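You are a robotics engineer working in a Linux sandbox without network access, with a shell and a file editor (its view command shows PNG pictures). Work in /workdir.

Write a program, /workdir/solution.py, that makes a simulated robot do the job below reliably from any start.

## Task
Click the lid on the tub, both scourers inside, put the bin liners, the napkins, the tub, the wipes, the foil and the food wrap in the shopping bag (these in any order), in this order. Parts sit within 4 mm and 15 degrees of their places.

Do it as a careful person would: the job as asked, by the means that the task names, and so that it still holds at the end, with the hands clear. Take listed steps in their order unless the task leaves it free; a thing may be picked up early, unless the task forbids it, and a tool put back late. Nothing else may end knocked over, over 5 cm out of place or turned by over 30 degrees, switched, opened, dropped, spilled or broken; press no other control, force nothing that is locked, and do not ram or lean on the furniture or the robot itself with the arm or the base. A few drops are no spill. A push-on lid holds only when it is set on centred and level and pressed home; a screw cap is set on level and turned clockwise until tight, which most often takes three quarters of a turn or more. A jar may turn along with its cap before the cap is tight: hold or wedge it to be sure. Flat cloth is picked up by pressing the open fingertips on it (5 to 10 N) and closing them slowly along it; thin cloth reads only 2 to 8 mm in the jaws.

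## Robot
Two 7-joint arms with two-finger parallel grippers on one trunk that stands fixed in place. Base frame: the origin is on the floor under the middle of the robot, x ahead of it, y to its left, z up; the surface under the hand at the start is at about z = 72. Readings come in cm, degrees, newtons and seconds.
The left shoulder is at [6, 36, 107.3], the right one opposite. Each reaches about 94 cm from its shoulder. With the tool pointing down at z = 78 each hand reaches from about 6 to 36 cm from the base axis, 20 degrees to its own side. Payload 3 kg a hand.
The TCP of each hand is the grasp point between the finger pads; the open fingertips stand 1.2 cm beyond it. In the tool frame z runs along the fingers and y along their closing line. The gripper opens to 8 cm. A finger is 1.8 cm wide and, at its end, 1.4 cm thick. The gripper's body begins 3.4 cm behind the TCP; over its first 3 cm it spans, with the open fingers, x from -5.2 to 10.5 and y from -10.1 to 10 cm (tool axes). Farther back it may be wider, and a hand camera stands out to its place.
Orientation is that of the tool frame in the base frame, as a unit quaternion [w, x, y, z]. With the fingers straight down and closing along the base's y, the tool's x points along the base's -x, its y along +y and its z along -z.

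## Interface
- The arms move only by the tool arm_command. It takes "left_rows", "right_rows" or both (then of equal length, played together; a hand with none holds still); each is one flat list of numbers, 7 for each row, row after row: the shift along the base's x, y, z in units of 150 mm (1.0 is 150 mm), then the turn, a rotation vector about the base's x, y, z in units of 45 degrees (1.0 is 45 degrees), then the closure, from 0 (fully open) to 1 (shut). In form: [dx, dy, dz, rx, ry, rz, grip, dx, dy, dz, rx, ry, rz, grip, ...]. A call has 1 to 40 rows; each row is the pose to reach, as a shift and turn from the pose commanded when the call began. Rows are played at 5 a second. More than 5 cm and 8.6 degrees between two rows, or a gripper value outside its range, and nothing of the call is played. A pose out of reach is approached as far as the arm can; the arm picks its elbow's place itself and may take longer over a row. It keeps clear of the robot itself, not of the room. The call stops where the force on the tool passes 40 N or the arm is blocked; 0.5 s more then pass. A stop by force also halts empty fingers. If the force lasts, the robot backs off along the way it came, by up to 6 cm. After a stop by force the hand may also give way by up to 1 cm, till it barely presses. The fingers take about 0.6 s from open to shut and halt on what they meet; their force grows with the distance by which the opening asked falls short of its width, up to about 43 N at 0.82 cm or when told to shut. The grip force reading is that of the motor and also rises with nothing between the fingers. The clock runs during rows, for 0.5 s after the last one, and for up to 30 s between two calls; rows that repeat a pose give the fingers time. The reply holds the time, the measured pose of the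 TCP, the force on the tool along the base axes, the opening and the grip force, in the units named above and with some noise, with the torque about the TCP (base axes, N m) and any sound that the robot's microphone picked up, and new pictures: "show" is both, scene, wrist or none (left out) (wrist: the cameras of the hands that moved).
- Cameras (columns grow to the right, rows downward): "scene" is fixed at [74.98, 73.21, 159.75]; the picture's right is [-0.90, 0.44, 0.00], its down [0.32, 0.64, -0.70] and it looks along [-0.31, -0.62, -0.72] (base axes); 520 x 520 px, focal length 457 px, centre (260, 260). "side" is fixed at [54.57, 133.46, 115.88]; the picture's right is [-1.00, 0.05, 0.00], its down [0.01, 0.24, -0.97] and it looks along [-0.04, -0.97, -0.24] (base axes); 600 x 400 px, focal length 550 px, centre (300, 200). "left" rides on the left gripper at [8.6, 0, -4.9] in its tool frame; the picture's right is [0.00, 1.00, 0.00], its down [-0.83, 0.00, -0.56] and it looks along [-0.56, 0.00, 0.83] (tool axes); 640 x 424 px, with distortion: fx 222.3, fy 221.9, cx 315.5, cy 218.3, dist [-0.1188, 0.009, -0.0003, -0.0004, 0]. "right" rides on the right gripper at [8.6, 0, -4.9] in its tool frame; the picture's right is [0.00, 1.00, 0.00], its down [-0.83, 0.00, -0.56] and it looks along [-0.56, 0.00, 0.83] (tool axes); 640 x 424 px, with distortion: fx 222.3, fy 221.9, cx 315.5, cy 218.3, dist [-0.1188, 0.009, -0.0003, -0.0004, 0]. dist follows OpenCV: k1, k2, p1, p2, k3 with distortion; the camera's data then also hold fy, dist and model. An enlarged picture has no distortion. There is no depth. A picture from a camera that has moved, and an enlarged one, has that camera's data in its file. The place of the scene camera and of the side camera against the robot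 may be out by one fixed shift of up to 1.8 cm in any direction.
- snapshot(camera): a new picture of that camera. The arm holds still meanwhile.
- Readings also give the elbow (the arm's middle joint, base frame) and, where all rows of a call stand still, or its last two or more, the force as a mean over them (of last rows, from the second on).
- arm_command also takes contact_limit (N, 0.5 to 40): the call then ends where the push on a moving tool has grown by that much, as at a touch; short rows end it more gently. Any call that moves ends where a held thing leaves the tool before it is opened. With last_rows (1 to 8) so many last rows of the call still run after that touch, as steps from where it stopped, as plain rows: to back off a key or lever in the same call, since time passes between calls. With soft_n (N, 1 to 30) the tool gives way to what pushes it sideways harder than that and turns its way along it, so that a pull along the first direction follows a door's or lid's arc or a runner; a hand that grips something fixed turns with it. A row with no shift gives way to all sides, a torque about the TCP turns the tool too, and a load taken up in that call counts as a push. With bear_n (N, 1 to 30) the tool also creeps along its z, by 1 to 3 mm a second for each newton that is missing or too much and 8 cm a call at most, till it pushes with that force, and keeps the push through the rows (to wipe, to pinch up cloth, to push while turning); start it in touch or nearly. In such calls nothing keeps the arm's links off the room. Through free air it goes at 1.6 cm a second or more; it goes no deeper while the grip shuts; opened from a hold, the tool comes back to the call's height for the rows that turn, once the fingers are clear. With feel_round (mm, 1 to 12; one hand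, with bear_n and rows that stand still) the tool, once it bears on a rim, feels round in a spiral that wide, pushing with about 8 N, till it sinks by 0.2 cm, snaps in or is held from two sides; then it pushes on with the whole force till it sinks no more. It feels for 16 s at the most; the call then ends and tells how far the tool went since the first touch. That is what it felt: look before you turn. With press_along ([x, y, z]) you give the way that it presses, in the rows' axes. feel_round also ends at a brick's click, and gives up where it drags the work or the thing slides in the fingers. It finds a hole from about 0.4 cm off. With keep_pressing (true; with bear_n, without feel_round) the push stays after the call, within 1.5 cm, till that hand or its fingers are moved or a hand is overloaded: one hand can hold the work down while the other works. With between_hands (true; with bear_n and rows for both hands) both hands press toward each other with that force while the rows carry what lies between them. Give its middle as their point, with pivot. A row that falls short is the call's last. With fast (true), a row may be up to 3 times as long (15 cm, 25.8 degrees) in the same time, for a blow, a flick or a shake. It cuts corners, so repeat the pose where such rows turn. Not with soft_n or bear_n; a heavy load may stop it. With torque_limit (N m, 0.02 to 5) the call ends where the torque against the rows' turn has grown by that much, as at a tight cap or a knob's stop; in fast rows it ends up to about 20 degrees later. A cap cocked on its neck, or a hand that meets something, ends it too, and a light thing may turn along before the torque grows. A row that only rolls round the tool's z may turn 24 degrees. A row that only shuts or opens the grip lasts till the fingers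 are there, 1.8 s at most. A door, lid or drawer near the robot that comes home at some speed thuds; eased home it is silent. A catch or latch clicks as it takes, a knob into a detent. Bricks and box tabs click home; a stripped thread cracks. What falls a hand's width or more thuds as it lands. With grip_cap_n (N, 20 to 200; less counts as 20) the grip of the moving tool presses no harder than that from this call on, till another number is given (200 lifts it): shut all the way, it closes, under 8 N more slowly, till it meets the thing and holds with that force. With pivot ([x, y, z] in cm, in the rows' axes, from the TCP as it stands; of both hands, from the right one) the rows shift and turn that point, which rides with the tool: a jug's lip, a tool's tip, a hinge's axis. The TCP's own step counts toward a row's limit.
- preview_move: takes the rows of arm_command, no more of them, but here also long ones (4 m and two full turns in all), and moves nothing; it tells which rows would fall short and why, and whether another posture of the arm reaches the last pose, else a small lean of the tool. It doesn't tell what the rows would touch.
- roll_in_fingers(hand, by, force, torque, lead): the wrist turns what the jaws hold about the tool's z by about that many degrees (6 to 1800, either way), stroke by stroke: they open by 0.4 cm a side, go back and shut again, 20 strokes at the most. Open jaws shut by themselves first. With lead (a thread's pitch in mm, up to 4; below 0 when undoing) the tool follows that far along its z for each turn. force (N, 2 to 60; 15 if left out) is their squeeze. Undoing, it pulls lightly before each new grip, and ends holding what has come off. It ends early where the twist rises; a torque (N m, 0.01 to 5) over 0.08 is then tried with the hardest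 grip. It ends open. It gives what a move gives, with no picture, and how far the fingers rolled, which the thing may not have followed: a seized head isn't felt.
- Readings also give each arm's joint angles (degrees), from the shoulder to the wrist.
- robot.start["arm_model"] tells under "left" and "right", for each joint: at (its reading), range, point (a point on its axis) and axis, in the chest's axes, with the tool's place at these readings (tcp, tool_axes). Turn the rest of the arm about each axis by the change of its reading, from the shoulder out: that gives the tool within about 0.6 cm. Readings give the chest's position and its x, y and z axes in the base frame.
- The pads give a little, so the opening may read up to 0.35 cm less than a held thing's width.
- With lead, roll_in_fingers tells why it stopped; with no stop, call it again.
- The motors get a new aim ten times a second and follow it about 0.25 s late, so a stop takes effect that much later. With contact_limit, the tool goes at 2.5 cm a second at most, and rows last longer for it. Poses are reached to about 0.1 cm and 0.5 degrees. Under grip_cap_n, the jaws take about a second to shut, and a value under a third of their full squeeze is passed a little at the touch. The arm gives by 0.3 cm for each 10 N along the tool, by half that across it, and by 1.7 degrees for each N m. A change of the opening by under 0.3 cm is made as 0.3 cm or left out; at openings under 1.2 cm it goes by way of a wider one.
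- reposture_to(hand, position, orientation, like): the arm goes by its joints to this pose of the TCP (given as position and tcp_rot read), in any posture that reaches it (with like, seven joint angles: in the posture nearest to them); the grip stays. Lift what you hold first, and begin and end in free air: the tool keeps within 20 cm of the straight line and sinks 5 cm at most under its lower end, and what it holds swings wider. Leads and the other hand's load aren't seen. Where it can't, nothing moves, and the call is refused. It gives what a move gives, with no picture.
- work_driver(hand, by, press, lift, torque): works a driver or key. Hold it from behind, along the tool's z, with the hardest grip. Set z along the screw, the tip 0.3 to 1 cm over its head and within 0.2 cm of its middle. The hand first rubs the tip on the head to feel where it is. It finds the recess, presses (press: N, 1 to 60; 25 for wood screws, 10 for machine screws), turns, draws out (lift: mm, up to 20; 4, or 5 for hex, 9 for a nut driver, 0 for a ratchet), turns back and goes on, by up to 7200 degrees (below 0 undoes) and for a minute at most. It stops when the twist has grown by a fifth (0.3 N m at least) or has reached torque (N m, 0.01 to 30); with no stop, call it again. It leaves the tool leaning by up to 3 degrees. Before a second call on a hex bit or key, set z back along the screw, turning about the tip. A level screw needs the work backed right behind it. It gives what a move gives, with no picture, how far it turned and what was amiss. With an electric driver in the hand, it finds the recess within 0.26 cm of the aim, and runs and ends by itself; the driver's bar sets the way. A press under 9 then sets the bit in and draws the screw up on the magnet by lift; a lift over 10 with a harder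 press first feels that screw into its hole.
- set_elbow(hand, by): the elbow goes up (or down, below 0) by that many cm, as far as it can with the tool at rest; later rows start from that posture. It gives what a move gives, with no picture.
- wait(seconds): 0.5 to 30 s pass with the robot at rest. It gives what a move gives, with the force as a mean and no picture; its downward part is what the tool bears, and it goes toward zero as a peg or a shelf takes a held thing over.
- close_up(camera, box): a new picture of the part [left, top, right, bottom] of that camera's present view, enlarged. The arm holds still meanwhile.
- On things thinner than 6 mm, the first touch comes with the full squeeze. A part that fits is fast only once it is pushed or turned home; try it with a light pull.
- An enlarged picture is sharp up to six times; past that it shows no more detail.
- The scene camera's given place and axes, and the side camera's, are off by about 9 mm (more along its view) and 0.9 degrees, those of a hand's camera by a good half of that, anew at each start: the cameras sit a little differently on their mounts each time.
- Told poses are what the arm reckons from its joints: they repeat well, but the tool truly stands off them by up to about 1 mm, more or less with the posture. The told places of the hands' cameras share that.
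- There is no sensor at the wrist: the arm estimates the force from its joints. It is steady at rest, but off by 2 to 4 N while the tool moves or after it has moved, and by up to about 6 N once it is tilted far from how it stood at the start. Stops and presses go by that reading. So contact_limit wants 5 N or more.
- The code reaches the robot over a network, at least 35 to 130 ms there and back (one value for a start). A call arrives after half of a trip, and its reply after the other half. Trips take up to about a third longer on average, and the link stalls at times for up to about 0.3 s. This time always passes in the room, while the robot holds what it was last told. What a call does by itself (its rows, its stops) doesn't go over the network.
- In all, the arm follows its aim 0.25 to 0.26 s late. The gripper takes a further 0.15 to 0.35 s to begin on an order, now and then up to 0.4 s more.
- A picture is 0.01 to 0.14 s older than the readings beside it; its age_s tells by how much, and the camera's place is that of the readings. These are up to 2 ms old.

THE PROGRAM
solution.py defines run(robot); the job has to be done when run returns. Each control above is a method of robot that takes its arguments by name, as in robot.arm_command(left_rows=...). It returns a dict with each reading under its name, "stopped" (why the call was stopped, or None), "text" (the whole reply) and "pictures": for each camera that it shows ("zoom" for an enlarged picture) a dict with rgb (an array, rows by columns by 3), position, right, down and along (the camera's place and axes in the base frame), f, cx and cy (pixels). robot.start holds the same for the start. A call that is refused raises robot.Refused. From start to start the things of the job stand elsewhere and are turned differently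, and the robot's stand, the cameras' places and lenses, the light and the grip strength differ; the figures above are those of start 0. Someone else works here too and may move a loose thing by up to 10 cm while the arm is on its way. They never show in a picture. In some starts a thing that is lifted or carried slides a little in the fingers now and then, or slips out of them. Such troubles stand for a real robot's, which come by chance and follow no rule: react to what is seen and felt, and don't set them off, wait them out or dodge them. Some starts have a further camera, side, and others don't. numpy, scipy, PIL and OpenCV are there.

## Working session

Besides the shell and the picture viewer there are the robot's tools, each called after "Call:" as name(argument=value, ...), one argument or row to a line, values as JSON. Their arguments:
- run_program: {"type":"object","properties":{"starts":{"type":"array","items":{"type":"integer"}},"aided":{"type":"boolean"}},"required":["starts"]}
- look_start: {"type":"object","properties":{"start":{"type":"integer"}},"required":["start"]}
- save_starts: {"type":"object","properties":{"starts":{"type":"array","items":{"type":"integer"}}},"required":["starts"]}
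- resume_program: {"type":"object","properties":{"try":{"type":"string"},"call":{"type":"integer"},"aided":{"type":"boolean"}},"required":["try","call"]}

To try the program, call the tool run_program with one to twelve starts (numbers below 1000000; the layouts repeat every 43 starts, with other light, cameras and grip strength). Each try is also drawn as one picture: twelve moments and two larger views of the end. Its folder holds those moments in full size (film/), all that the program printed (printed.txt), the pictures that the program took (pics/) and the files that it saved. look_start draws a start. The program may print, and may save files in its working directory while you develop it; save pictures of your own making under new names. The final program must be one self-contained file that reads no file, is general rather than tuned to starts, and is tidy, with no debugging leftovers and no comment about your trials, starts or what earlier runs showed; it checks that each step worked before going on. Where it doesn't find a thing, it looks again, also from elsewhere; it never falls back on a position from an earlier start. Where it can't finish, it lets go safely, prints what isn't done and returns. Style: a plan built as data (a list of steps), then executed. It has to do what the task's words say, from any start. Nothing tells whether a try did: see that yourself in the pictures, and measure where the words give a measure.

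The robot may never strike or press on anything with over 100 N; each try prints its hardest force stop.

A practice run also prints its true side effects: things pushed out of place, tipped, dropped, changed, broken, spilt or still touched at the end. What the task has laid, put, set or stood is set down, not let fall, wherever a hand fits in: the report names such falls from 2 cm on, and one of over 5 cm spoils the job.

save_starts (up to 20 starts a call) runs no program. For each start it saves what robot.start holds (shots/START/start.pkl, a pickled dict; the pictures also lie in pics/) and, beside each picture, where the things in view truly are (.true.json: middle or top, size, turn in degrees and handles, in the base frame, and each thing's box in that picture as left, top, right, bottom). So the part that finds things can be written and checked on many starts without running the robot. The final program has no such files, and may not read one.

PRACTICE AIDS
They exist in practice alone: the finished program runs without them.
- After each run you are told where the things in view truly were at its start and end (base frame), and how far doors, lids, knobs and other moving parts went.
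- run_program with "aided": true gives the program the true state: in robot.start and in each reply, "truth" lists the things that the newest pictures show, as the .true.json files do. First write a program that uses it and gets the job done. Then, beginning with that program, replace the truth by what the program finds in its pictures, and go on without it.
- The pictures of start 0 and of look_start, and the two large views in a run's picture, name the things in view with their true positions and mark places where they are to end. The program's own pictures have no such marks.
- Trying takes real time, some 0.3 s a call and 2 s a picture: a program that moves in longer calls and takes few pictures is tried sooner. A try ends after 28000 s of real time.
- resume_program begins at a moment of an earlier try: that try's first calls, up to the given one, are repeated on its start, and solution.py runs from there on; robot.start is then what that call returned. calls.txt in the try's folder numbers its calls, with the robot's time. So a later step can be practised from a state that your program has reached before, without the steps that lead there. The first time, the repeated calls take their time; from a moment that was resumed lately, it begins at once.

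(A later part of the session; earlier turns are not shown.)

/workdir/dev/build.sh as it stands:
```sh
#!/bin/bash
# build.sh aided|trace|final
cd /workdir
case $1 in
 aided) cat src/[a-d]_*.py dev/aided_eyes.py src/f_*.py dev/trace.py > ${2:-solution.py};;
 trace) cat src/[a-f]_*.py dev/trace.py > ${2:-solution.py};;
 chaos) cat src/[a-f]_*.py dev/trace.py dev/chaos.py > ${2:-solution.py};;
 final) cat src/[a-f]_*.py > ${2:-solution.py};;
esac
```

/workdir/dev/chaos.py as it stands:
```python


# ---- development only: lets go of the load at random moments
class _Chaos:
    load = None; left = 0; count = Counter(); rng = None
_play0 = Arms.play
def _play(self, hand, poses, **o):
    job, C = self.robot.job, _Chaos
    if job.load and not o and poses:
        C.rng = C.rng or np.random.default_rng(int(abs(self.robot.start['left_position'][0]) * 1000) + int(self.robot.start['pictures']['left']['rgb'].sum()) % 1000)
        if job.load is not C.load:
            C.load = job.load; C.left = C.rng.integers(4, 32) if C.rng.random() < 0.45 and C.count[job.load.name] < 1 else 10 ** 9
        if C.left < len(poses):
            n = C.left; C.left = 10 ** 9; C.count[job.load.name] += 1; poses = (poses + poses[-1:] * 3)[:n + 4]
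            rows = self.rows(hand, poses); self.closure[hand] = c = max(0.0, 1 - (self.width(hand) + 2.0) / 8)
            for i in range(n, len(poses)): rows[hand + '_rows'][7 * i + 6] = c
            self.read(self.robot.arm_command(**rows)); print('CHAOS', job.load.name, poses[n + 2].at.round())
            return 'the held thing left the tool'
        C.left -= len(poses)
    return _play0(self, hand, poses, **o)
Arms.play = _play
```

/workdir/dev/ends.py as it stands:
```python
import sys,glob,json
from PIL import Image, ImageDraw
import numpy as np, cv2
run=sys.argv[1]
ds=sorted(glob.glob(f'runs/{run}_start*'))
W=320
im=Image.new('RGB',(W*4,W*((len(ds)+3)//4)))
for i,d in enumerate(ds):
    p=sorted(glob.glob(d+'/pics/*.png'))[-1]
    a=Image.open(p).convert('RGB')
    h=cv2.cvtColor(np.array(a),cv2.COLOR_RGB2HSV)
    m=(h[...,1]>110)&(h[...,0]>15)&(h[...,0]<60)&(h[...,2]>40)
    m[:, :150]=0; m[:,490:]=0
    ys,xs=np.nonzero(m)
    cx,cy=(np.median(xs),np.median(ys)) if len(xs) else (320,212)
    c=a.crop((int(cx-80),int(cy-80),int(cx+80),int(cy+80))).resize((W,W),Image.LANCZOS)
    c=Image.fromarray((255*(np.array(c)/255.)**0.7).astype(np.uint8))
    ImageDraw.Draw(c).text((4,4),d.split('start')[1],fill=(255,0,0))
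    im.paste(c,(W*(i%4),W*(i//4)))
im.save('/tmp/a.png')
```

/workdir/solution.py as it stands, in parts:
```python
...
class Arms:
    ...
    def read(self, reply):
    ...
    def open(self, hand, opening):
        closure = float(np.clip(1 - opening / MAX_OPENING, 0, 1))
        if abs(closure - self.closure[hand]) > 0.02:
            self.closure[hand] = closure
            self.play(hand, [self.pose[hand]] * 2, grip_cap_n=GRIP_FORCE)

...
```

```bash
cd /workdir && dev/build.sh final && awk 'length>120{print FILENAME": "FNR}' solution.py; python3 -c "import ast;ast.parse(open('solution.py').read())"; sed -n '/def bag_goals/,/return goals/p' solution.py
```

```text
    def bag_goals(self, name, leeway):
        """Steady places in the bag: close to the thing's slot (leeway 0), round about it (1) or anywhere (2)."""
        solid, (x, y, yaw, height) = KINDS[name].at(0, 0, 0), SLOTS[name]
        steps = range(-3, 4) if leeway else (0, 1, -1)
        places = [(x + 0.8 * i, y + 0.8 * j, yaw + 7 * k) for i, j, k in product(steps, repeat=3)]
        if leeway > 1:
            places = product(np.arange(-4.5, 5, 1.5), np.arange(-9, 9.1, 1.5), range(0, 180, 15))
        goals = []
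        for u, v, angle in places:
            there = self.world.from_bag(replace(solid, centre=vec(u, v, 0), yaw=angle))
            if self.world.room_in_bag(there.surface(50.0)) < 0.2:
                continue
            there, slope, margin = self.world.rested_in_bag(there)
            over = max(0.0, there.bottom - TABLE_Z - BAG_FLOOR - height)
            off = np.hypot(u - x, v - y) + 0.1 * abs(nearest_turn(angle, yaw, 180) - yaw)
            cost = min(1.2 * off, 3.0) + over + 5.0 * slope + tightness(margin / 1.6)
            if cost < np.inf and slope < 0.27 and there.top < self.world.bag.top - 1:
                goals.append(Goal(there, cost, in_bag=True))
        goals = sorted(goals, key=lambda goal: goal.cost)[:60]
        if leeway < 2 and not any(goal.cost < 3.0 for goal in goals):
            goals += self.bag_goals(name, leeway + 1)
        return goals
```

Call:
run_program(
  starts=[1058,1059,1060,1061,1062,1063,1064,1065,1066,1068,1069,1092],
  aided=false,
)

```text
start 1058: the program ran to its end; ended at 509 s after 387 calls; force stops 0; side effects: none; picture: runs/121_start1058/film.png
truly, at the start (base frame, cm): tub middle [65.4, 12.0, 73.0], turned 31.0 degrees; steel scourer middle [51.8, 7.6, 73.7], turned -42.0 degrees; steel scourer middle [77.5, 9.5, 73.7], turned 57.0 degrees; tub lid middle [63.5, 28.1, 73.4], turned 179.0 degrees; bin liners middle [81.9, 27.3, 74.6], turned 168.0 degrees; shopping bag middle [62.4, -14.0, 79.2]; napkins middle [83.5, -33.9, 74.1], turned 35.0 degrees; wipes middle [78.4, -53.5, 73.6], turned 61.0 degrees; foil middle [53.2, -46.9, 74.1], turned 87.0 degrees; food wrap middle [60.7, -49.0, 74.1], turned 177.0 degrees
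truly, at the end (base frame, cm): tub middle [63.8, -15.0, 81.0], turned -140.0 degrees; steel scourer middle [65.7, -13.7, 82.2], turned 52.0 degrees; steel scourer middle [62.0, -16.8, 81.9], turned -144.0 degrees; tub lid middle [63.8, -15.2, 82.8], turned 40.0 degrees; bin liners middle [58.9, -6.1, 74.6], turned -47.0 degrees; shopping bag middle [61.8, -14.1, 79.3]; napkins middle [65.8, -10.7, 78.3]; wipes middle [62.5, -18.8, 77.8]; foil middle [61.6, -13.2, 74.2], turned 42.0 degrees; food wrap middle [62.8, -21.0, 74.2], turned 125.0 degrees
Done.

start 1059: the program ran to its end; ended at 542 s after 399 calls; force stops 0; side effects: none; picture: runs/121_start1059/film.png
truly, at the start (base frame, cm): tub middle [48.2, -8.0, 73.0], turned -165.0 degrees; steel scourer middle [63.5, 1.9, 73.7], turned 56.0 degrees; steel scourer middle [34.9, 6.2, 73.7], turned 170.0 degrees; tub lid middle [44.7, 8.8, 73.4], turned 79.0 degrees; bin liners middle [79.1, -10.8, 74.6], turned -62.0 degrees; shopping bag middle [47.4, -29.0, 79.2]; napkins middle [79.0, -39.9, 74.1], turned 33.0 degrees; wipes middle [59.1, -66.0, 73.6], turned 95.0 degrees; foil middle [37.2, -63.2, 74.1], turned 85.0 degrees; food wrap middle [45.5, -62.7, 74.1], turned -176.0 degrees
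truly, at the end (base frame, cm): tub middle [46.1, -30.7, 80.9], turned -142.0 degrees; steel scourer middle [44.1, -32.4, 81.8], turned 33.0 degrees; steel scourer middle [47.9, -29.4, 82.2], turned 152.0 degrees; tub lid middle [46.0, -30.9, 82.7], turned 38.0 degrees; bin liners middle [44.4, -21.3, 74.6], turned -46.0 degrees; shopping bag middle [46.7, -28.9, 79.3]; napkins middle [50.6, -25.4, 78.3]; wipes middle [47.5, -33.3, 77.8]; foil middle [45.7, -27.8, 74.2], turned 42.0 degrees; food wrap middle [46.9, -35.4, 74.2], turned 129.0 degrees
Done.

start 1060: the program ran to its end; ended at 491 s after 362 calls; force stops 0; side effects: none; picture: runs/121_start1060/film.png
truly, at the start (base frame, cm): tub middle [64.1, 24.4, 73.0], turned 80.0 degrees; steel scourer middle [62.6, 44.4, 73.7], turned 170.0 degrees; steel scourer middle [44.8, 22.0, 73.7], turned 40.0 degrees; tub lid middle [46.5, 33.4, 73.4], turned -4.0 degrees; bin liners middle [51.1, 47.5, 74.6], turned 30.0 degrees; shopping bag middle [47.4, 1.0, 79.2]; napkins middle [66.2, -15.2, 74.1], turned -171.0 degrees; wipes middle [63.5, -36.6, 73.6], turned -36.0 degrees; foil middle [36.3, -26.8, 74.1], turned -87.0 degrees; food wrap middle [44.9, -33.8, 74.1], turned 176.0 degrees
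truly, at the end (base frame, cm): tub middle [48.9, -0.1, 81.1], turned -139.0 degrees; steel scourer middle [47.0, -1.9, 82.0], turned 30.0 degrees; steel scourer middle [50.7, 1.3, 82.3], turned 165.0 degrees; tub lid middle [48.9, -0.3, 82.9], turned -139.0 degrees; bin liners middle [43.1, 9.5, 74.6], turned 134.0 degrees; shopping bag middle [46.7, 1.1, 79.3]; napkins middle [50.6, 3.3, 78.3]; wipes middle [47.4, -3.9, 77.8]; foil middle [47.1, 2.2, 74.2], turned -140.0 degrees; food wrap middle [47.3, -6.6, 74.2], turned 129.0 degrees
Done.

start 1061: the program ran to its end; ended at 521 s after 386 calls; force stops 0; side effects: none; picture: runs/121_start1061/film.png
truly, at the start (base frame, cm): tub middle [75.5, 35.6, 73.0], turned 65.0 degrees; steel scourer middle [61.4, 48.3, 73.7], turned -36.0 degrees; steel scourer middle [51.0, 27.5, 73.7], turned -69.0 degrees; tub lid middle [71.4, 18.3, 73.4], turned -80.0 degrees; bin liners middle [44.9, 46.7, 74.6], turned 144.0 degrees; shopping bag middle [52.4, 6.0, 79.2]; napkins middle [62.2, -26.2, 74.1], turned -128.0 degrees; wipes middle [64.3, -41.8, 73.6], turned 85.0 degrees; foil middle [41.0, -21.8, 74.1], turned 79.0 degrees; food wrap middle [51.5, -26.7, 74.1], turned -178.0 degrees
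truly, at the end (base frame, cm): tub middle [53.4, 4.8, 81.0], turned 40.0 degrees; steel scourer middle [55.4, 6.1, 82.1], turned 7.0 degrees; steel scourer middle [51.6, 3.0, 81.9], turned -119.0 degrees; tub lid middle [53.5, 4.6, 82.8], turned -140.0 degrees; bin liners middle [49.6, 14.2, 74.6], turned 133.0 degrees; shopping bag middle [51.8, 6.0, 79.3]; napkins middle [55.6, 9.2, 78.2]; wipes middle [52.7, 2.2, 77.8]; foil middle [51.2, 7.9, 74.2], turned -137.0 degrees; food wrap middle [51.7, -0.2, 74.2], turned 129.0 degrees
Done.

start 1062: the program ran to its end; ended at 516 s after 380 calls; force stops 0; side effects: none; picture: runs/121_start1062/film.png
truly, at the start (base frame, cm): tub middle [51.7, -1.6, 73.0], turned 8.0 degrees; steel scourer middle [47.1, 9.3, 73.7], turned -84.0 degrees; steel scourer middle [49.3, 22.5, 73.7], turned -108.0 degrees; tub lid middle [59.4, 17.8, 73.4], turned -9.0 degrees; bin liners middle [79.7, -10.6, 74.6], turned 95.0 degrees; shopping bag middle [52.4, -24.0, 79.2]; napkins middle [83.2, -39.8, 74.1], turned 166.0 degrees; wipes middle [73.3, -68.4, 73.6], turned -36.0 degrees; foil middle [43.1, -56.4, 74.1], turned -97.0 degrees; food wrap middle [60.6, -54.3, 74.1], turned -175.0 degrees
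truly, at the end (base frame, cm): tub middle [53.8, -24.7, 81.1], turned 41.0 degrees; steel scourer middle [55.6, -23.4, 82.2], turned -39.0 degrees; steel scourer middle [52.0, -26.6, 82.0], turned -58.0 degrees; tub lid middle [53.9, -24.9, 82.9], turned 41.0 degrees; bin liners middle [48.2, -15.0, 74.6], turned 134.0 degrees; shopping bag middle [51.7, -24.0, 79.3]; napkins middle [55.6, -21.2, 78.2]; wipes middle [52.4, -28.6, 77.8]; foil middle [51.5, -22.7, 74.1], turned -137.0 degrees; food wrap middle [52.4, -31.0, 74.2], turned 129.0 degrees
Done.

start 1063: the program ran to its end; ended at 550 s after 396 calls; force stops 0; side effects: none; picture: runs/121_start1063/film.png
truly, at the start (base frame, cm): tub middle [56.3, 19.7, 73.0], turned -171.0 degrees; steel scourer middle [50.5, 28.0, 73.7], turned -127.0 degrees; steel scourer middle [78.8, 24.0, 73.7], turned -48.0 degrees; tub lid middle [71.7, 36.3, 73.4], turned 176.0 degrees; bin liners middle [89.7, 33.1, 74.6], turned -63.0 degrees; shopping bag middle [62.4, -4.0, 79.2]; napkins middle [78.5, -50.1, 74.1], turned 0.0 degrees; wipes middle [81.1, -24.7, 73.6], turned -95.0 degrees; foil middle [52.8, -36.3, 74.1], turned -97.0 degrees; food wrap middle [65.4, -31.7, 74.1], turned 174.0 degrees
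truly, at the end (base frame, cm): tub middle [63.7, -4.9, 81.0], turned -139.0 degrees; steel scourer middle [65.5, -3.5, 82.2], turned -150.0 degrees; steel scourer middle [61.8, -6.7, 81.9], turned 120.0 degrees; tub lid middle [63.7, -5.0, 82.8], turned -139.0 degrees; bin liners middle [59.1, 4.0, 74.6], turned -53.0 degrees; shopping bag middle [61.7, -4.0, 79.3]; napkins middle [65.5, -0.5, 78.3]; wipes middle [61.9, -8.8, 77.8]; foil middle [61.7, -2.7, 74.1], turned -139.0 degrees; food wrap middle [62.4, -11.4, 74.2], turned 129.0 degrees
Done.

start 1064: the program ran to its end; ended at 504 s after 377 calls; force stops 0; side effects: none; picture: runs/121_start1064/film.png
truly, at the start (base frame, cm): tub middle [70.3, 23.7, 73.0], turned -31.0 degrees; steel scourer middle [57.9, 18.5, 73.7], turned -107.0 degrees; steel scourer middle [48.3, 30.1, 73.7], turned -166.0 degrees; tub lid middle [52.0, 39.5, 73.4], turned 32.0 degrees; bin liners middle [70.6, 5.7, 74.6], turned 110.0 degrees; shopping bag middle [52.4, -9.0, 79.2]; napkins middle [82.1, -25.3, 74.1], turned 110.0 degrees; wipes middle [62.3, -32.9, 73.6], turned -75.0 degrees; foil middle [47.3, -44.1, 74.1], turned 96.0 degrees; food wrap middle [62.6, -51.7, 74.1], turned 17.0 degrees
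truly, at the end (base frame, cm): tub middle [54.3, -9.7, 81.1], turned 41.0 degrees; steel scourer middle [56.1, -8.3, 82.2], turned -38.0 degrees; steel scourer middle [52.5, -11.5, 82.0], turned 173.0 degrees; tub lid middle [54.4, -9.9, 82.9], turned 41.0 degrees; bin liners middle [49.0, -0.9, 74.6], turned -46.0 degrees; shopping bag middle [51.8, -8.9, 79.3]; napkins middle [55.8, -5.2, 78.3]; wipes middle [52.7, -13.3, 77.9]; foil middle [51.8, -7.0, 74.2], turned -139.0 degrees; food wrap middle [52.4, -15.4, 74.2], turned 130.0 degrees
Done.

start 1065: the program ran to its end; ended at 466 s after 345 calls; force stops 0; side effects: none; picture: runs/121_start1065/film.png
truly, at the start (base frame, cm): tub middle [38.2, 4.9, 73.0], turned 119.0 degrees; steel scourer middle [52.1, 9.5, 73.7], turned -3.0 degrees; steel scourer middle [37.9, 16.6, 73.7], turned -94.0 degrees; tub lid middle [71.3, 5.7, 73.4], turned 80.0 degrees; bin liners middle [71.2, -8.8, 74.6], turned 49.0 degrees; shopping bag middle [47.4, -19.0, 79.2]; napkins middle [52.6, -47.8, 74.1], turned -139.0 degrees; wipes middle [52.2, -70.3, 73.6], turned -176.0 degrees; foil middle [35.5, -48.0, 74.1], turned -87.0 degrees; food wrap middle [42.5, -62.7, 74.1], turned -1.0 degrees
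truly, at the end (base frame, cm): tub middle [48.6, -19.9, 81.1], turned -136.0 degrees; steel scourer middle [50.4, -18.4, 82.3], turned 101.0 degrees; steel scourer middle [46.8, -21.8, 81.9], turned -57.0 degrees; tub lid middle [48.6, -20.1, 82.9], turned -136.0 degrees; bin liners middle [44.1, -11.2, 74.6], turned -45.0 degrees; shopping bag middle [46.8, -19.0, 79.3]; napkins middle [50.8, -16.4, 78.3]; wipes middle [47.6, -24.1, 77.8]; foil middle [46.8, -17.8, 74.2], turned -138.0 degrees; food wrap middle [47.5, -25.2, 74.2], turned -56.0 degrees
Done.

start 1066: the program ran to its end; ended at 537 s after 406 calls; force stops 0; side effects: none; picture: runs/121_start1066/film.png
truly, at the start (base frame, cm): tub middle [60.8, 14.9, 73.0], turned 8.0 degrees; steel scourer middle [45.7, 37.9, 73.7], turned 80.0 degrees; steel scourer middle [44.8, 23.7, 73.7], turned -18.0 degrees; tub lid middle [60.0, 27.0, 73.4], turned -114.0 degrees; bin liners middle [76.8, 15.0, 74.6], turned -71.0 degrees; shopping bag middle [57.4, -9.0, 79.2]; napkins middle [80.4, -33.2, 74.1], turned -7.0 degrees; wipes middle [72.3, -49.3, 73.6], turned 121.0 degrees; foil middle [47.0, -46.2, 74.1], turned -76.0 degrees; food wrap middle [58.3, -42.8, 74.1], turned 174.0 degrees
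truly, at the end (base frame, cm): tub middle [58.1, -9.9, 81.1], turned 42.0 degrees; steel scourer middle [59.8, -8.5, 82.3], turned 60.0 degrees; steel scourer middle [56.2, -11.8, 81.9], turned -34.0 degrees; tub lid middle [58.0, -10.1, 83.0], turned -138.0 degrees; bin liners middle [53.0, -0.5, 74.6], turned 134.0 degrees; shopping bag middle [56.8, -8.9, 79.3]; napkins middle [59.7, -5.8, 78.3]; wipes middle [57.2, -14.1, 77.8]; foil middle [56.5, -8.5, 74.2], turned 41.0 degrees; food wrap middle [57.7, -16.8, 74.2], turned 128.0 degrees
Done.

start 1068: the program ran to its end; ended at 459 s after 379 calls; force stops 0; side effects: none; picture: runs/121_start1068/film.png
truly, at the start (base frame, cm): tub middle [52.5, -6.0, 73.0], turned -51.0 degrees; steel scourer middle [40.8, -5.4, 73.7], turned 83.0 degrees; steel scourer middle [64.3, 12.0, 73.7], turned -10.0 degrees; tub lid middle [40.9, 13.5, 73.4], turned 9.0 degrees; bin liners middle [64.7, -9.2, 74.6], turned -34.0 degrees; shopping bag middle [47.5, -29.0, 79.2]; napkins middle [71.1, -38.8, 74.1], turned 73.0 degrees; wipes middle [58.8, -78.7, 73.6], turned 7.0 degrees; foil middle [36.3, -65.8, 74.1], turned -94.0 degrees; food wrap middle [45.0, -68.1, 74.1], turned -173.0 degrees
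truly, at the end (base frame, cm): tub middle [49.3, -30.4, 81.1], turned 38.0 degrees; steel scourer middle [47.4, -32.1, 82.0], turned -174.0 degrees; steel scourer middle [51.3, -29.1, 82.2], turned 49.0 degrees; tub lid middle [49.4, -30.6, 82.9], turned 38.0 degrees; bin liners middle [44.1, -20.8, 74.6], turned 133.0 degrees; shopping bag middle [46.8, -29.0, 79.3]; napkins middle [50.8, -26.8, 78.3]; wipes middle [47.4, -33.9, 77.8]; foil middle [46.7, -27.9, 74.1], turned -139.0 degrees; food wrap middle [47.6, -36.2, 74.2], turned 128.0 degrees
Done.

start 1069: the program ran to its end; ended at 487 s after 377 calls; force stops 0; side effects: none; picture: runs/121_start1069/film.png
truly, at the start (base frame, cm): tub middle [49.3, 20.4, 73.0], turned 24.0 degrees; steel scourer middle [44.5, 33.8, 73.7], turned 16.0 degrees; steel scourer middle [42.6, 43.0, 73.7], turned 119.0 degrees; tub lid middle [66.3, 24.0, 73.4], turned -178.0 degrees; bin liners middle [34.2, 22.8, 74.6], turned -84.0 degrees; shopping bag middle [42.4, -4.0, 79.2]; napkins middle [56.5, -25.9, 74.1], turned -176.0 degrees; wipes middle [68.2, -39.7, 73.6], turned 85.0 degrees; foil middle [33.5, -38.6, 74.1], turned 93.0 degrees; food wrap middle [41.7, -39.5, 74.1], turned -174.0 degrees
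truly, at the end (base frame, cm): tub middle [43.9, -4.5, 81.0], turned 41.0 degrees; steel scourer middle [45.8, -3.1, 82.2], turned -3.0 degrees; steel scourer middle [42.1, -6.3, 81.9], turned -81.0 degrees; tub lid middle [44.0, -4.7, 82.8], turned -138.0 degrees; bin liners middle [38.8, 4.0, 74.6], turned -46.0 degrees; shopping bag middle [41.8, -4.0, 79.3]; napkins middle [46.0, -0.2, 78.3]; wipes middle [42.6, -8.4, 77.8]; foil middle [41.4, -2.8, 74.2], turned 40.0 degrees; food wrap middle [42.4, -11.3, 74.2], turned -51.0 degrees
Done.

start 1092: the program ran to its end; ended at 605 s after 431 calls; force stops 0; side effects: none; picture: runs/121_start1092/film.png
truly, at the start (base frame, cm): tub middle [42.0, -23.0, 73.0], turned 10.0 degrees; steel scourer middle [31.4, -20.7, 73.7], turned 47.0 degrees; steel scourer middle [37.2, -9.9, 73.7], turned -93.0 degrees; tub lid middle [55.8, -1.2, 73.4], turned -158.0 degrees; bin liners middle [60.7, -11.8, 74.6], turned -65.0 degrees; shopping bag middle [42.5, -44.0, 79.2]; napkins middle [60.6, -58.9, 74.1], turned 86.0 degrees; wipes middle [56.5, -87.8, 73.6], turned 146.0 degrees; foil middle [32.0, -82.9, 74.1], turned 90.0 degrees; food wrap middle [38.5, -72.6, 74.1], turned -177.0 degrees
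truly, at the end (base frame, cm): tub middle [43.7, -45.3, 81.0], turned -139.0 degrees; steel scourer middle [41.9, -47.1, 81.9], turned -37.0 degrees; steel scourer middle [45.6, -43.9, 82.2], turned -172.0 degrees; tub lid middle [43.7, -45.5, 82.8], turned 41.0 degrees; bin liners middle [39.7, -36.7, 74.6], turned -45.0 degrees; shopping bag middle [41.9, -44.2, 79.3]; napkins middle [46.5, -41.0, 78.3]; wipes middle [42.3, -48.1, 77.8]; foil middle [40.8, -42.5, 74.1], turned 42.0 degrees; food wrap middle [42.1, -49.7, 74.2], turned -51.0 degrees
Setback: the tub slipped out
Done.
```

```bash
cd /workdir && cp solution.py dev/fallback_121.py && python3 dev/ends.py 121
```

```text
(no output)
```

View /tmp/a.png

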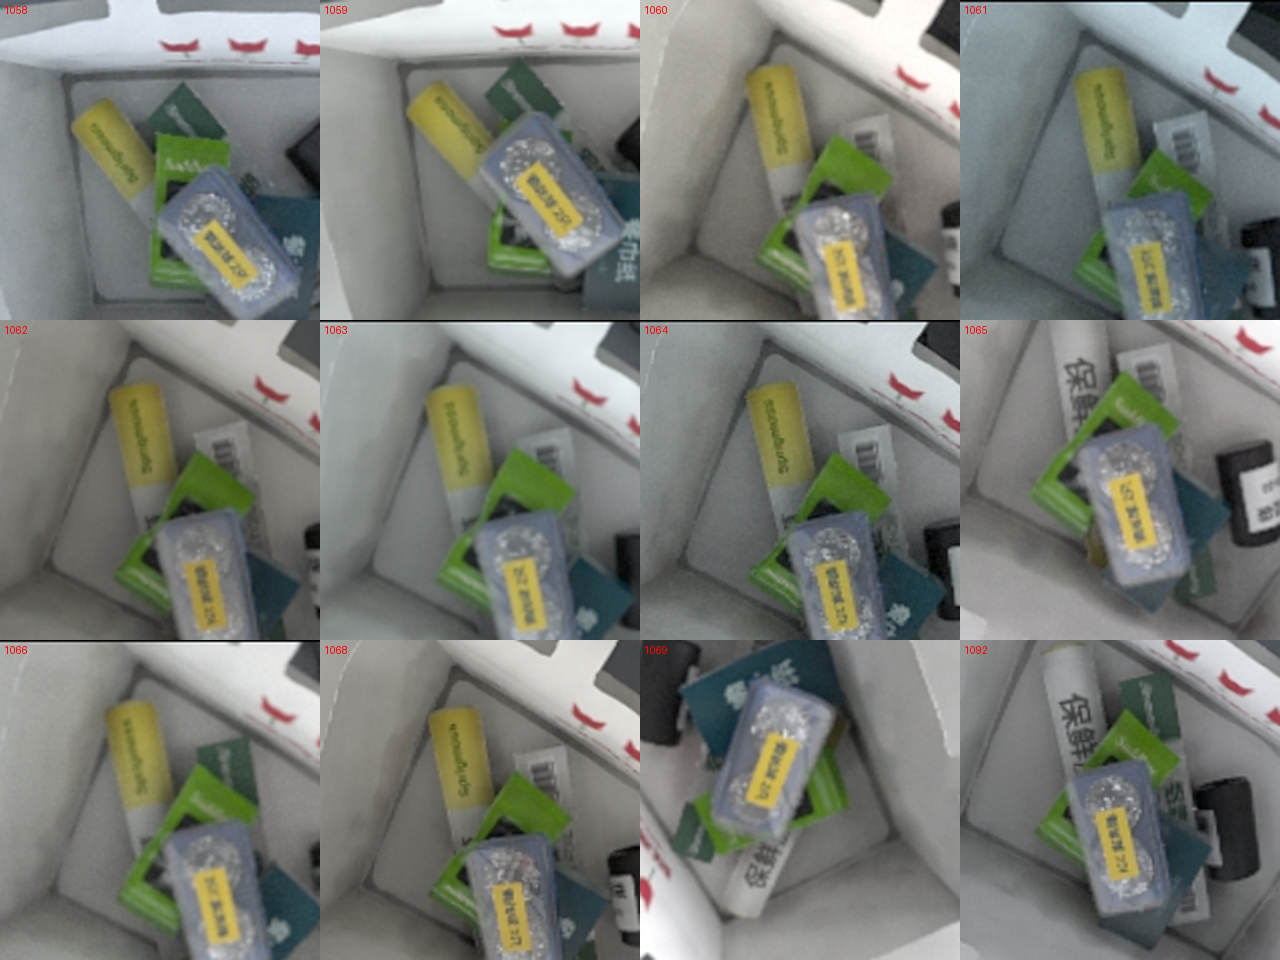

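Call:
run_program(
  starts=[1070,1071,1072,1073,1074,1075,1076,1077,1078,1079,1080,1081],
  aided=false,
)

```text
start 1070: the program ran to its end; ended at 533 s after 400 calls; force stops 0; side effects: none; picture: runs/122_start1070/film.png
truly, at the start (base frame, cm): tub middle [43.1, 12.1, 73.0], turned 23.0 degrees; steel scourer middle [57.8, 2.9, 73.7], turned 45.0 degrees; steel scourer middle [30.3, 13.7, 73.7], turned -59.0 degrees; tub lid middle [56.5, 27.0, 73.4], turned 38.0 degrees; bin liners middle [77.0, 5.7, 74.6], turned -172.0 degrees; shopping bag middle [42.4, -14.0, 79.2]; napkins middle [71.2, -36.4, 74.1], turned 43.0 degrees; wipes middle [53.4, -60.5, 73.6], turned 73.0 degrees; foil middle [29.8, -49.8, 74.1], turned -93.0 degrees; food wrap middle [43.0, -44.5, 74.1], turned -146.0 degrees
truly, at the end (base frame, cm): tub middle [43.5, -14.9, 81.0], turned -141.0 degrees; steel scourer middle [45.4, -13.6, 82.2], turned -152.0 degrees; steel scourer middle [41.5, -16.7, 81.9], turned 95.0 degrees; tub lid middle [43.5, -15.1, 82.8], turned -141.0 degrees; bin liners middle [38.6, -6.0, 74.6], turned 137.0 degrees; shopping bag middle [41.7, -14.0, 79.3]; napkins middle [45.2, -10.6, 78.3]; wipes middle [41.8, -18.5, 77.8]; foil middle [41.2, -12.8, 74.2], turned 42.0 degrees; food wrap middle [42.1, -21.0, 74.2], turned -52.0 degrees
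Done.

start 1071: the program ran to its end; ended at 479 s after 380 calls; force stops 0; side effects: none; picture: runs/122_start1071/film.png
truly, at the start (base frame, cm): tub middle [67.6, 39.8, 73.0], turned -93.0 degrees; steel scourer middle [46.0, 38.8, 73.7], turned 109.0 degrees; steel scourer middle [45.7, 30.0, 73.7], turned 59.0 degrees; tub lid middle [49.6, 49.3, 73.4], turned 92.0 degrees; bin liners middle [66.4, 28.1, 74.6], turned 88.0 degrees; shopping bag middle [57.4, 6.0, 79.2]; napkins middle [76.5, -8.4, 74.1], turned 171.0 degrees; wipes middle [79.4, -31.3, 73.6], turned -91.0 degrees; foil middle [48.5, -34.2, 74.1], turned -88.0 degrees; food wrap middle [60.5, -28.8, 74.1], turned 174.0 degrees
truly, at the end (base frame, cm): tub middle [58.7, 4.9, 81.0], turned 38.0 degrees; steel scourer middle [56.8, 3.1, 81.9], turned -63.0 degrees; steel scourer middle [60.6, 6.2, 82.1], turned 127.0 degrees; tub lid middle [58.7, 4.7, 82.9], turned -142.0 degrees; bin liners middle [54.1, 14.2, 74.6], turned -46.0 degrees; shopping bag middle [56.7, 6.1, 79.3]; napkins middle [60.7, 9.6, 78.3]; wipes middle [57.4, 1.4, 77.8]; foil middle [56.6, 7.4, 74.1], turned -139.0 degrees; food wrap middle [57.6, -1.1, 74.2], turned 129.0 degrees
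Done.

start 1072: the program ran to its end; ended at 483 s after 403 calls; force stops 0; side effects: none; picture: runs/122_start1072/film.png
truly, at the start (base frame, cm): tub middle [61.1, 19.8, 73.0], turned 126.0 degrees; steel scourer middle [75.7, 25.8, 73.7], turned -134.0 degrees; steel scourer middle [50.3, 16.4, 73.7], turned 61.0 degrees; tub lid middle [51.4, 44.6, 73.4], turned 121.0 degrees; bin liners middle [80.7, 5.4, 74.6], turned 73.0 degrees; shopping bag middle [52.4, -4.0, 79.2]; napkins middle [69.6, -31.0, 74.1], turned 96.0 degrees; wipes middle [83.9, -42.2, 73.6], turned -55.0 degrees; foil middle [41.1, -39.2, 74.1], turned -98.0 degrees; food wrap middle [58.2, -49.5, 74.1], turned -9.0 degrees
truly, at the end (base frame, cm): tub middle [53.8, -4.5, 81.0], turned -139.0 degrees; steel scourer middle [55.5, -3.2, 82.2], turned -37.0 degrees; steel scourer middle [51.9, -6.4, 81.9], turned -173.0 degrees; tub lid middle [53.8, -4.7, 82.8], turned -139.0 degrees; bin liners middle [48.9, 4.2, 74.6], turned -46.0 degrees; shopping bag middle [51.8, -4.0, 79.3]; napkins middle [56.0, -0.4, 78.3]; wipes middle [52.2, -8.4, 77.8]; foil middle [51.6, -2.9, 74.2], turned -139.0 degrees; food wrap middle [52.3, -11.1, 74.2], turned -51.0 degrees
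Setback: the closed tub slipped out
Done.

start 1073: the program ran to its end; ended at 500 s after 393 calls; force stops 0; side effects: none; picture: runs/122_start1073/film.png
truly, at the start (base frame, cm): tub middle [71.1, 22.3, 73.0], turned 65.0 degrees; steel scourer middle [57.9, 43.4, 73.7], turned -118.0 degrees; steel scourer middle [40.8, 40.4, 73.7], turned 74.0 degrees; tub lid middle [75.0, 40.7, 73.4], turned 76.0 degrees; bin liners middle [49.1, 34.4, 74.6], turned -9.0 degrees; shopping bag middle [52.4, 6.0, 79.2]; napkins middle [67.2, -19.5, 74.1], turned -163.0 degrees; wipes middle [62.0, -41.3, 73.6], turned -5.0 degrees; foil middle [42.2, -23.1, 74.1], turned -91.0 degrees; food wrap middle [52.2, -25.7, 74.1], turned -168.0 degrees
truly, at the end (base frame, cm): tub middle [53.8, 5.1, 81.0], turned -141.0 degrees; steel scourer middle [51.9, 3.4, 81.9], turned 73.0 degrees; steel scourer middle [55.7, 6.4, 82.2], turned -97.0 degrees; tub lid middle [53.8, 4.9, 82.9], turned -141.0 degrees; bin liners middle [49.0, 14.1, 74.6], turned -45.0 degrees; shopping bag middle [51.7, 6.1, 79.3]; napkins middle [55.8, 9.6, 78.3]; wipes middle [52.2, 1.3, 77.8]; foil middle [51.8, 7.1, 74.2], turned -139.0 degrees; food wrap middle [52.5, -1.5, 74.2], turned -50.0 degrees
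Done.

start 1074: the program ran to its end; ended at 479 s after 378 calls; force stops 0; side effects: none; picture: runs/122_start1074/film.png
truly, at the start (base frame, cm): tub middle [51.4, 20.2, 73.0], turned 162.0 degrees; steel scourer middle [59.3, 41.6, 73.7], turned -138.0 degrees; steel scourer middle [49.6, 32.3, 73.7], turned -78.0 degrees; tub lid middle [62.7, 29.4, 73.4], turned 179.0 degrees; bin liners middle [73.2, 17.3, 74.6], turned 119.0 degrees; shopping bag middle [57.4, -4.0, 79.2]; napkins middle [79.6, -26.5, 74.1], turned 100.0 degrees; wipes middle [70.6, -47.5, 73.6], turned -76.0 degrees; foil middle [45.9, -38.5, 74.1], turned -95.0 degrees; food wrap middle [56.3, -38.4, 74.1], turned -177.0 degrees
truly, at the end (base frame, cm): tub middle [59.1, -5.0, 81.0], turned -145.0 degrees; steel scourer middle [57.1, -6.6, 82.0], turned -12.0 degrees; steel scourer middle [61.3, -3.7, 82.1], turned 47.0 degrees; tub lid middle [59.2, -5.2, 82.8], turned -145.0 degrees; bin liners middle [52.7, 5.3, 74.6], turned 133.0 degrees; shopping bag middle [56.8, -3.9, 79.3]; napkins middle [60.2, -0.9, 78.3]; wipes middle [57.3, -8.7, 77.8]; foil middle [56.6, -2.8, 74.1], turned -139.0 degrees; food wrap middle [57.9, -11.6, 74.2], turned -51.0 degrees
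Done.

start 1075: the program ran to its end; ended at 429 s after 348 calls; force stops 0; side effects: none; picture: runs/122_start1075/film.png
truly, at the start (base frame, cm): tub middle [80.4, 26.0, 73.0], turned -14.0 degrees; steel scourer middle [61.0, 21.6, 73.7], turned 110.0 degrees; steel scourer middle [43.3, 30.6, 73.7], turned 65.0 degrees; tub lid middle [59.6, 31.7, 73.4], turned -167.0 degrees; bin liners middle [46.6, 45.4, 74.6], turned 151.0 degrees; shopping bag middle [52.4, -4.0, 79.2]; napkins middle [78.6, -22.8, 74.1], turned -133.0 degrees; wipes middle [70.1, -43.6, 73.6], turned -162.0 degrees; foil middle [40.5, -36.5, 74.1], turned 93.0 degrees; food wrap middle [52.7, -37.4, 74.1], turned 159.0 degrees
truly, at the end (base frame, cm): tub middle [53.8, -4.6, 81.1], turned 40.0 degrees; steel scourer middle [55.7, -3.3, 82.2], turned -151.0 degrees; steel scourer middle [52.0, -6.4, 81.9], turned 105.0 degrees; tub lid middle [53.9, -4.8, 82.9], turned -140.0 degrees; bin liners middle [49.0, 4.3, 74.6], turned -46.0 degrees; shopping bag middle [51.8, -4.0, 79.3]; napkins middle [55.8, -0.5, 78.3]; wipes middle [52.3, -8.4, 77.8]; foil middle [51.5, -2.8, 74.2], turned -139.0 degrees; food wrap middle [52.3, -10.9, 74.2], turned 129.0 degrees
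Done.

start 1076: the program ran to its end; ended at 500 s after 402 calls; force stops 0; side effects: none; picture: runs/122_start1076/film.png
truly, at the start (base frame, cm): tub middle [35.7, 13.4, 73.0], turned -100.0 degrees; steel scourer middle [30.4, 26.6, 73.7], turned 105.0 degrees; steel scourer middle [66.6, -1.4, 73.7], turned 5.0 degrees; tub lid middle [42.1, 35.1, 73.4], turned -46.0 degrees; bin liners middle [55.2, 22.5, 74.6], turned 106.0 degrees; shopping bag middle [42.4, -14.0, 79.2]; napkins middle [60.9, -35.1, 74.1], turned 3.0 degrees; wipes middle [54.4, -56.8, 73.6], turned 76.0 degrees; foil middle [31.7, -43.5, 74.1], turned -88.0 degrees; food wrap middle [39.5, -47.6, 74.1], turned 171.0 degrees
truly, at the end (base frame, cm): tub middle [44.4, -15.3, 81.0], turned -143.0 degrees; steel scourer middle [46.4, -14.1, 82.1], turned 139.0 degrees; steel scourer middle [42.4, -17.0, 81.9], turned -41.0 degrees; tub lid middle [44.4, -15.5, 82.8], turned -143.0 degrees; bin liners middle [37.5, -4.6, 74.6], turned 133.0 degrees; shopping bag middle [42.0, -14.1, 79.3]; napkins middle [45.8, -10.8, 78.3]; wipes middle [42.7, -18.7, 77.8]; foil middle [42.2, -12.9, 74.1], turned -137.0 degrees; food wrap middle [42.4, -21.8, 74.2], turned 129.0 degrees
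Setback: the lid slipped out
Setback: the right hand stopped: stopped in row 5 (right hand): the held thing left the tool; the commanded pose is now the measured one
Done.

start 1077: the program ran to its end; ended at 564 s after 412 calls; force stops 0; side effects: none; picture: runs/122_start1077/film.png
truly, at the start (base frame, cm): tub middle [70.4, 36.2, 73.0], turned 23.0 degrees; steel scourer middle [56.0, 52.4, 73.7], turned -117.0 degrees; steel scourer middle [53.5, 36.6, 73.7], turned -57.0 degrees; tub lid middle [73.3, 47.9, 73.4], turned -12.0 degrees; bin liners middle [88.9, 19.5, 74.6], turned 162.0 degrees; shopping bag middle [62.4, 6.0, 79.2]; napkins middle [85.3, -22.7, 74.1], turned 36.0 degrees; wipes middle [84.5, -34.5, 73.6], turned -95.0 degrees; foil middle [51.1, -26.3, 74.1], turned -80.0 degrees; food wrap middle [63.3, -21.7, 74.1], turned 176.0 degrees
truly, at the end (base frame, cm): tub middle [63.8, 5.4, 81.0], turned 42.0 degrees; steel scourer middle [62.0, 3.6, 81.9], turned -77.0 degrees; steel scourer middle [65.6, 6.8, 82.2], turned -39.0 degrees; tub lid middle [63.8, 5.2, 82.8], turned 42.0 degrees; bin liners middle [58.5, 13.6, 74.6], turned -45.0 degrees; shopping bag middle [61.7, 6.1, 79.3]; napkins middle [65.6, 9.8, 78.3]; wipes middle [62.4, 1.7, 77.8]; foil middle [61.5, 7.4, 74.1], turned 42.0 degrees; food wrap middle [62.3, -0.8, 74.2], turned 129.0 degrees
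Setback: no hand can get at the bin liners
Setback: row 1 steps farther than a row can; nothing moved
Done.

start 1078: the program ran to its end; ended at 525 s after 398 calls; force stops 0; side effects: none; picture: runs/122_start1078/film.png
truly, at the start (base frame, cm): tub middle [54.2, 21.0, 73.0], turned -43.0 degrees; steel scourer middle [55.7, 37.4, 73.7], turned 162.0 degrees; steel scourer middle [78.1, 24.3, 73.7], turned 59.0 degrees; tub lid middle [39.7, 34.4, 73.4], turned -147.0 degrees; bin liners middle [71.6, 6.5, 74.6], turned -115.0 degrees; shopping bag middle [47.4, -9.0, 79.2]; napkins middle [64.8, -20.5, 74.1], turned -85.0 degrees; wipes middle [69.2, -47.8, 73.6], turned 65.0 degrees; foil middle [37.1, -40.0, 74.1], turned -81.0 degrees; food wrap middle [46.1, -36.2, 74.1], turned -180.0 degrees
truly, at the end (base frame, cm): tub middle [48.7, -9.5, 81.0], turned 41.0 degrees; steel scourer middle [46.8, -11.4, 81.9], turned -150.0 degrees; steel scourer middle [50.6, -8.2, 82.2], turned 123.0 degrees; tub lid middle [48.7, -9.7, 82.8], turned -138.0 degrees; bin liners middle [43.4, -0.4, 74.6], turned -45.0 degrees; shopping bag middle [46.7, -9.0, 79.3]; napkins middle [51.1, -5.3, 78.3]; wipes middle [47.4, -13.4, 77.8]; foil middle [46.7, -7.8, 74.1], turned 41.0 degrees; food wrap middle [47.7, -15.8, 74.2], turned -50.0 degrees
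Done.

start 1079: the program ran to its end; ended at 456 s after 351 calls; force stops 0; side effects: none; picture: runs/122_start1079/film.png
truly, at the start (base frame, cm): tub middle [55.8, 50.6, 73.0], turned -84.0 degrees; steel scourer middle [49.6, 40.9, 73.7], turned 81.0 degrees; steel scourer middle [62.9, 31.6, 73.7], turned 46.0 degrees; tub lid middle [75.4, 38.5, 73.4], turned 140.0 degrees; bin liners middle [89.0, 30.6, 74.6], turned -171.0 degrees; shopping bag middle [62.4, 6.0, 79.2]; napkins middle [70.4, -21.5, 74.1], turned -71.0 degrees; wipes middle [81.6, -22.3, 73.6], turned 168.0 degrees; foil middle [51.3, -33.9, 74.1], turned -91.0 degrees; food wrap middle [57.8, -30.5, 74.1], turned 1.0 degrees
truly, at the end (base frame, cm): tub middle [64.3, 4.8, 81.0], turned 38.0 degrees; steel scourer middle [66.3, 6.1, 82.1], turned 116.0 degrees; steel scourer middle [62.5, 3.1, 82.0], turned 175.0 degrees; tub lid middle [64.4, 4.6, 82.8], turned -142.0 degrees; bin liners middle [59.7, 13.6, 74.6], turned -46.0 degrees; shopping bag middle [61.7, 6.0, 79.3]; napkins middle [65.9, 8.5, 78.2]; wipes middle [62.4, 1.4, 77.8]; foil middle [60.7, 7.7, 74.1], turned -138.0 degrees; food wrap middle [61.7, -0.2, 74.2], turned 129.0 degrees
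Done.

start 1080: the program ran to its end; ended at 539 s after 418 calls; force stops 0; side effects: none; picture: runs/122_start1080/film.png
truly, at the start (base frame, cm): tub middle [54.8, 8.0, 73.0], turned 171.0 degrees; steel scourer middle [39.6, 21.2, 73.7], turned -36.0 degrees; steel scourer middle [42.4, 2.8, 73.7], turned 129.0 degrees; tub lid middle [71.2, 0.6, 73.4], turned -81.0 degrees; bin liners middle [60.9, 20.7, 74.6], turned 100.0 degrees; shopping bag middle [47.4, -19.0, 79.2]; napkins middle [79.0, -40.7, 74.1], turned -5.0 degrees; wipes middle [65.0, -68.8, 73.6], turned -122.0 degrees; foil middle [36.6, -47.2, 74.1], turned 95.0 degrees; food wrap middle [47.7, -46.6, 74.1], turned -176.0 degrees
truly, at the end (base frame, cm): tub middle [48.7, -20.0, 81.0], turned -140.0 degrees; steel scourer middle [46.9, -21.8, 82.0], turned 4.0 degrees; steel scourer middle [50.7, -18.6, 82.2], turned 73.0 degrees; tub lid middle [48.8, -20.2, 82.8], turned 40.0 degrees; bin liners middle [43.7, -11.1, 74.6], turned -47.0 degrees; shopping bag middle [46.7, -19.0, 79.3]; napkins middle [50.4, -15.6, 78.3]; wipes middle [47.3, -23.9, 77.8]; foil middle [46.4, -18.0, 74.2], turned -139.0 degrees; food wrap middle [47.1, -26.5, 74.2], turned -51.0 degrees
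Setback: the left hand stopped: stopped in row 3 (left hand): the held thing left the tool; the commanded pose is now the measured one
Setback: the place of the wipes has changed
Done.

start 1081: the program ran to its end; ended at 472 s after 372 calls; force stops 0; side effects: none; picture: runs/122_start1081/film.png
truly, at the start (base frame, cm): tub middle [61.2, 35.8, 73.0], turned -105.0 degrees; steel scourer middle [49.5, 42.1, 73.7], turned 87.0 degrees; steel scourer middle [40.9, 20.8, 73.7], turned -34.0 degrees; tub lid middle [52.8, 21.4, 73.4], turned 94.0 degrees; bin liners middle [79.1, 16.4, 74.6], turned 157.0 degrees; shopping bag middle [52.4, -4.0, 79.2]; napkins middle [72.3, -30.3, 74.1], turned -130.0 degrees; wipes middle [69.3, -47.3, 73.6], turned -128.0 degrees; foil middle [41.6, -31.6, 74.1], turned -100.0 degrees; food wrap middle [50.7, -33.5, 74.1], turned 179.0 degrees
truly, at the end (base frame, cm): tub middle [53.5, -4.7, 81.1], turned -139.0 degrees; steel scourer middle [55.3, -3.4, 82.3], turned 120.0 degrees; steel scourer middle [51.6, -6.5, 81.9], turned -113.0 degrees; tub lid middle [53.5, -4.9, 82.9], turned 41.0 degrees; bin liners middle [48.8, 4.2, 74.6], turned -46.0 degrees; shopping bag middle [51.8, -3.9, 79.3]; napkins middle [55.2, -1.1, 78.3]; wipes middle [52.1, -8.5, 77.8]; foil middle [51.4, -2.8, 74.1], turned -137.0 degrees; food wrap middle [52.1, -10.7, 74.2], turned 129.0 degrees
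Setback: the right hand stopped: stopped in row 5 (right hand): the held thing left the tool; the commanded pose is now the measured one
Done.
```

```bash
cd /workdir && grep -n -i "refus" runs/122_start1077/calls.txt | head; head -3 runs/122_start1077/calls.txt; grep -il "farther than" runs/*/printed.txt | tail; awk 'NR>=195 && NR<=275 {printf "%s:%s:%s ", $1,$2,substr($4,1,3)}' runs/122_start1077/calls.txt
```

```text
1 2.5 s preview_move
2 5.5 s arm_command
3 8.3 s arm_command
runs/080_start81/printed.txt
runs/122_start1077/printed.txt
195:292.3:arm 196:292.3:sna 197:295.5:pre 198:299.5:arm 199:299.7:sna 200:314.0:pre 201:315.1:pre 202:318.6:arm 203:318.7:sna 204:320.6:pre 205:321.2:pre 206:323.0:arm 207:323.0:sna 208:325.7:pre 209:326.4:pre 210:327.1:arm 211:328.3:arm 212:331.2:arm 213:334.3:arm 214:335.4:arm 215:336.6:arm 216:337.2:pre 217:339.3:arm 218:339.3:sna 219:340.3:pre 220:341.8:arm 221:343.5:arm 222:345.7:arm 223:347.2:arm 224:348.7:arm 225:349.9:arm 226:349.9:sna 227:356.2:pre 228:356.2:pre 229:358.0:arm 230:358.0:sna 231:360.2:pre 232:360.3:pre 233:361.1:arm 234:362.2:arm 235:365.2:arm 236:367.9:arm 237:369.0:arm 238:370.2:arm 239:370.8:pre 240:372.6:arm 241:374.7:arm 242:374.8:sna 243:375.7:pre 244:376.4:arm 245:379.8:arm 246:382.6:arm 247:384.0:arm 248:385.5:arm 249:386.7:arm 250:388.4:arm 251:388.5:sna 252:388.8:pre 253:390.3:arm 254:390.4:sna 255:391.2:pre 256:391.3:pre 257:394.2:arm 258:395.6:arm 259:395.6:sna 260:396.4:pre 261:396.4:pre 262:398.2:arm 263:398.2:sna 264:400.2:pre 265:401.9:arm 266:406.5:arm 267:406.5:pre 268:406.6:pre 269:409.8:arm 270:411.1:arm 271:411.1:sna 272:412.5:pre 273:412.6:pre 274:414.4:arm 275:414.5:sna 
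```

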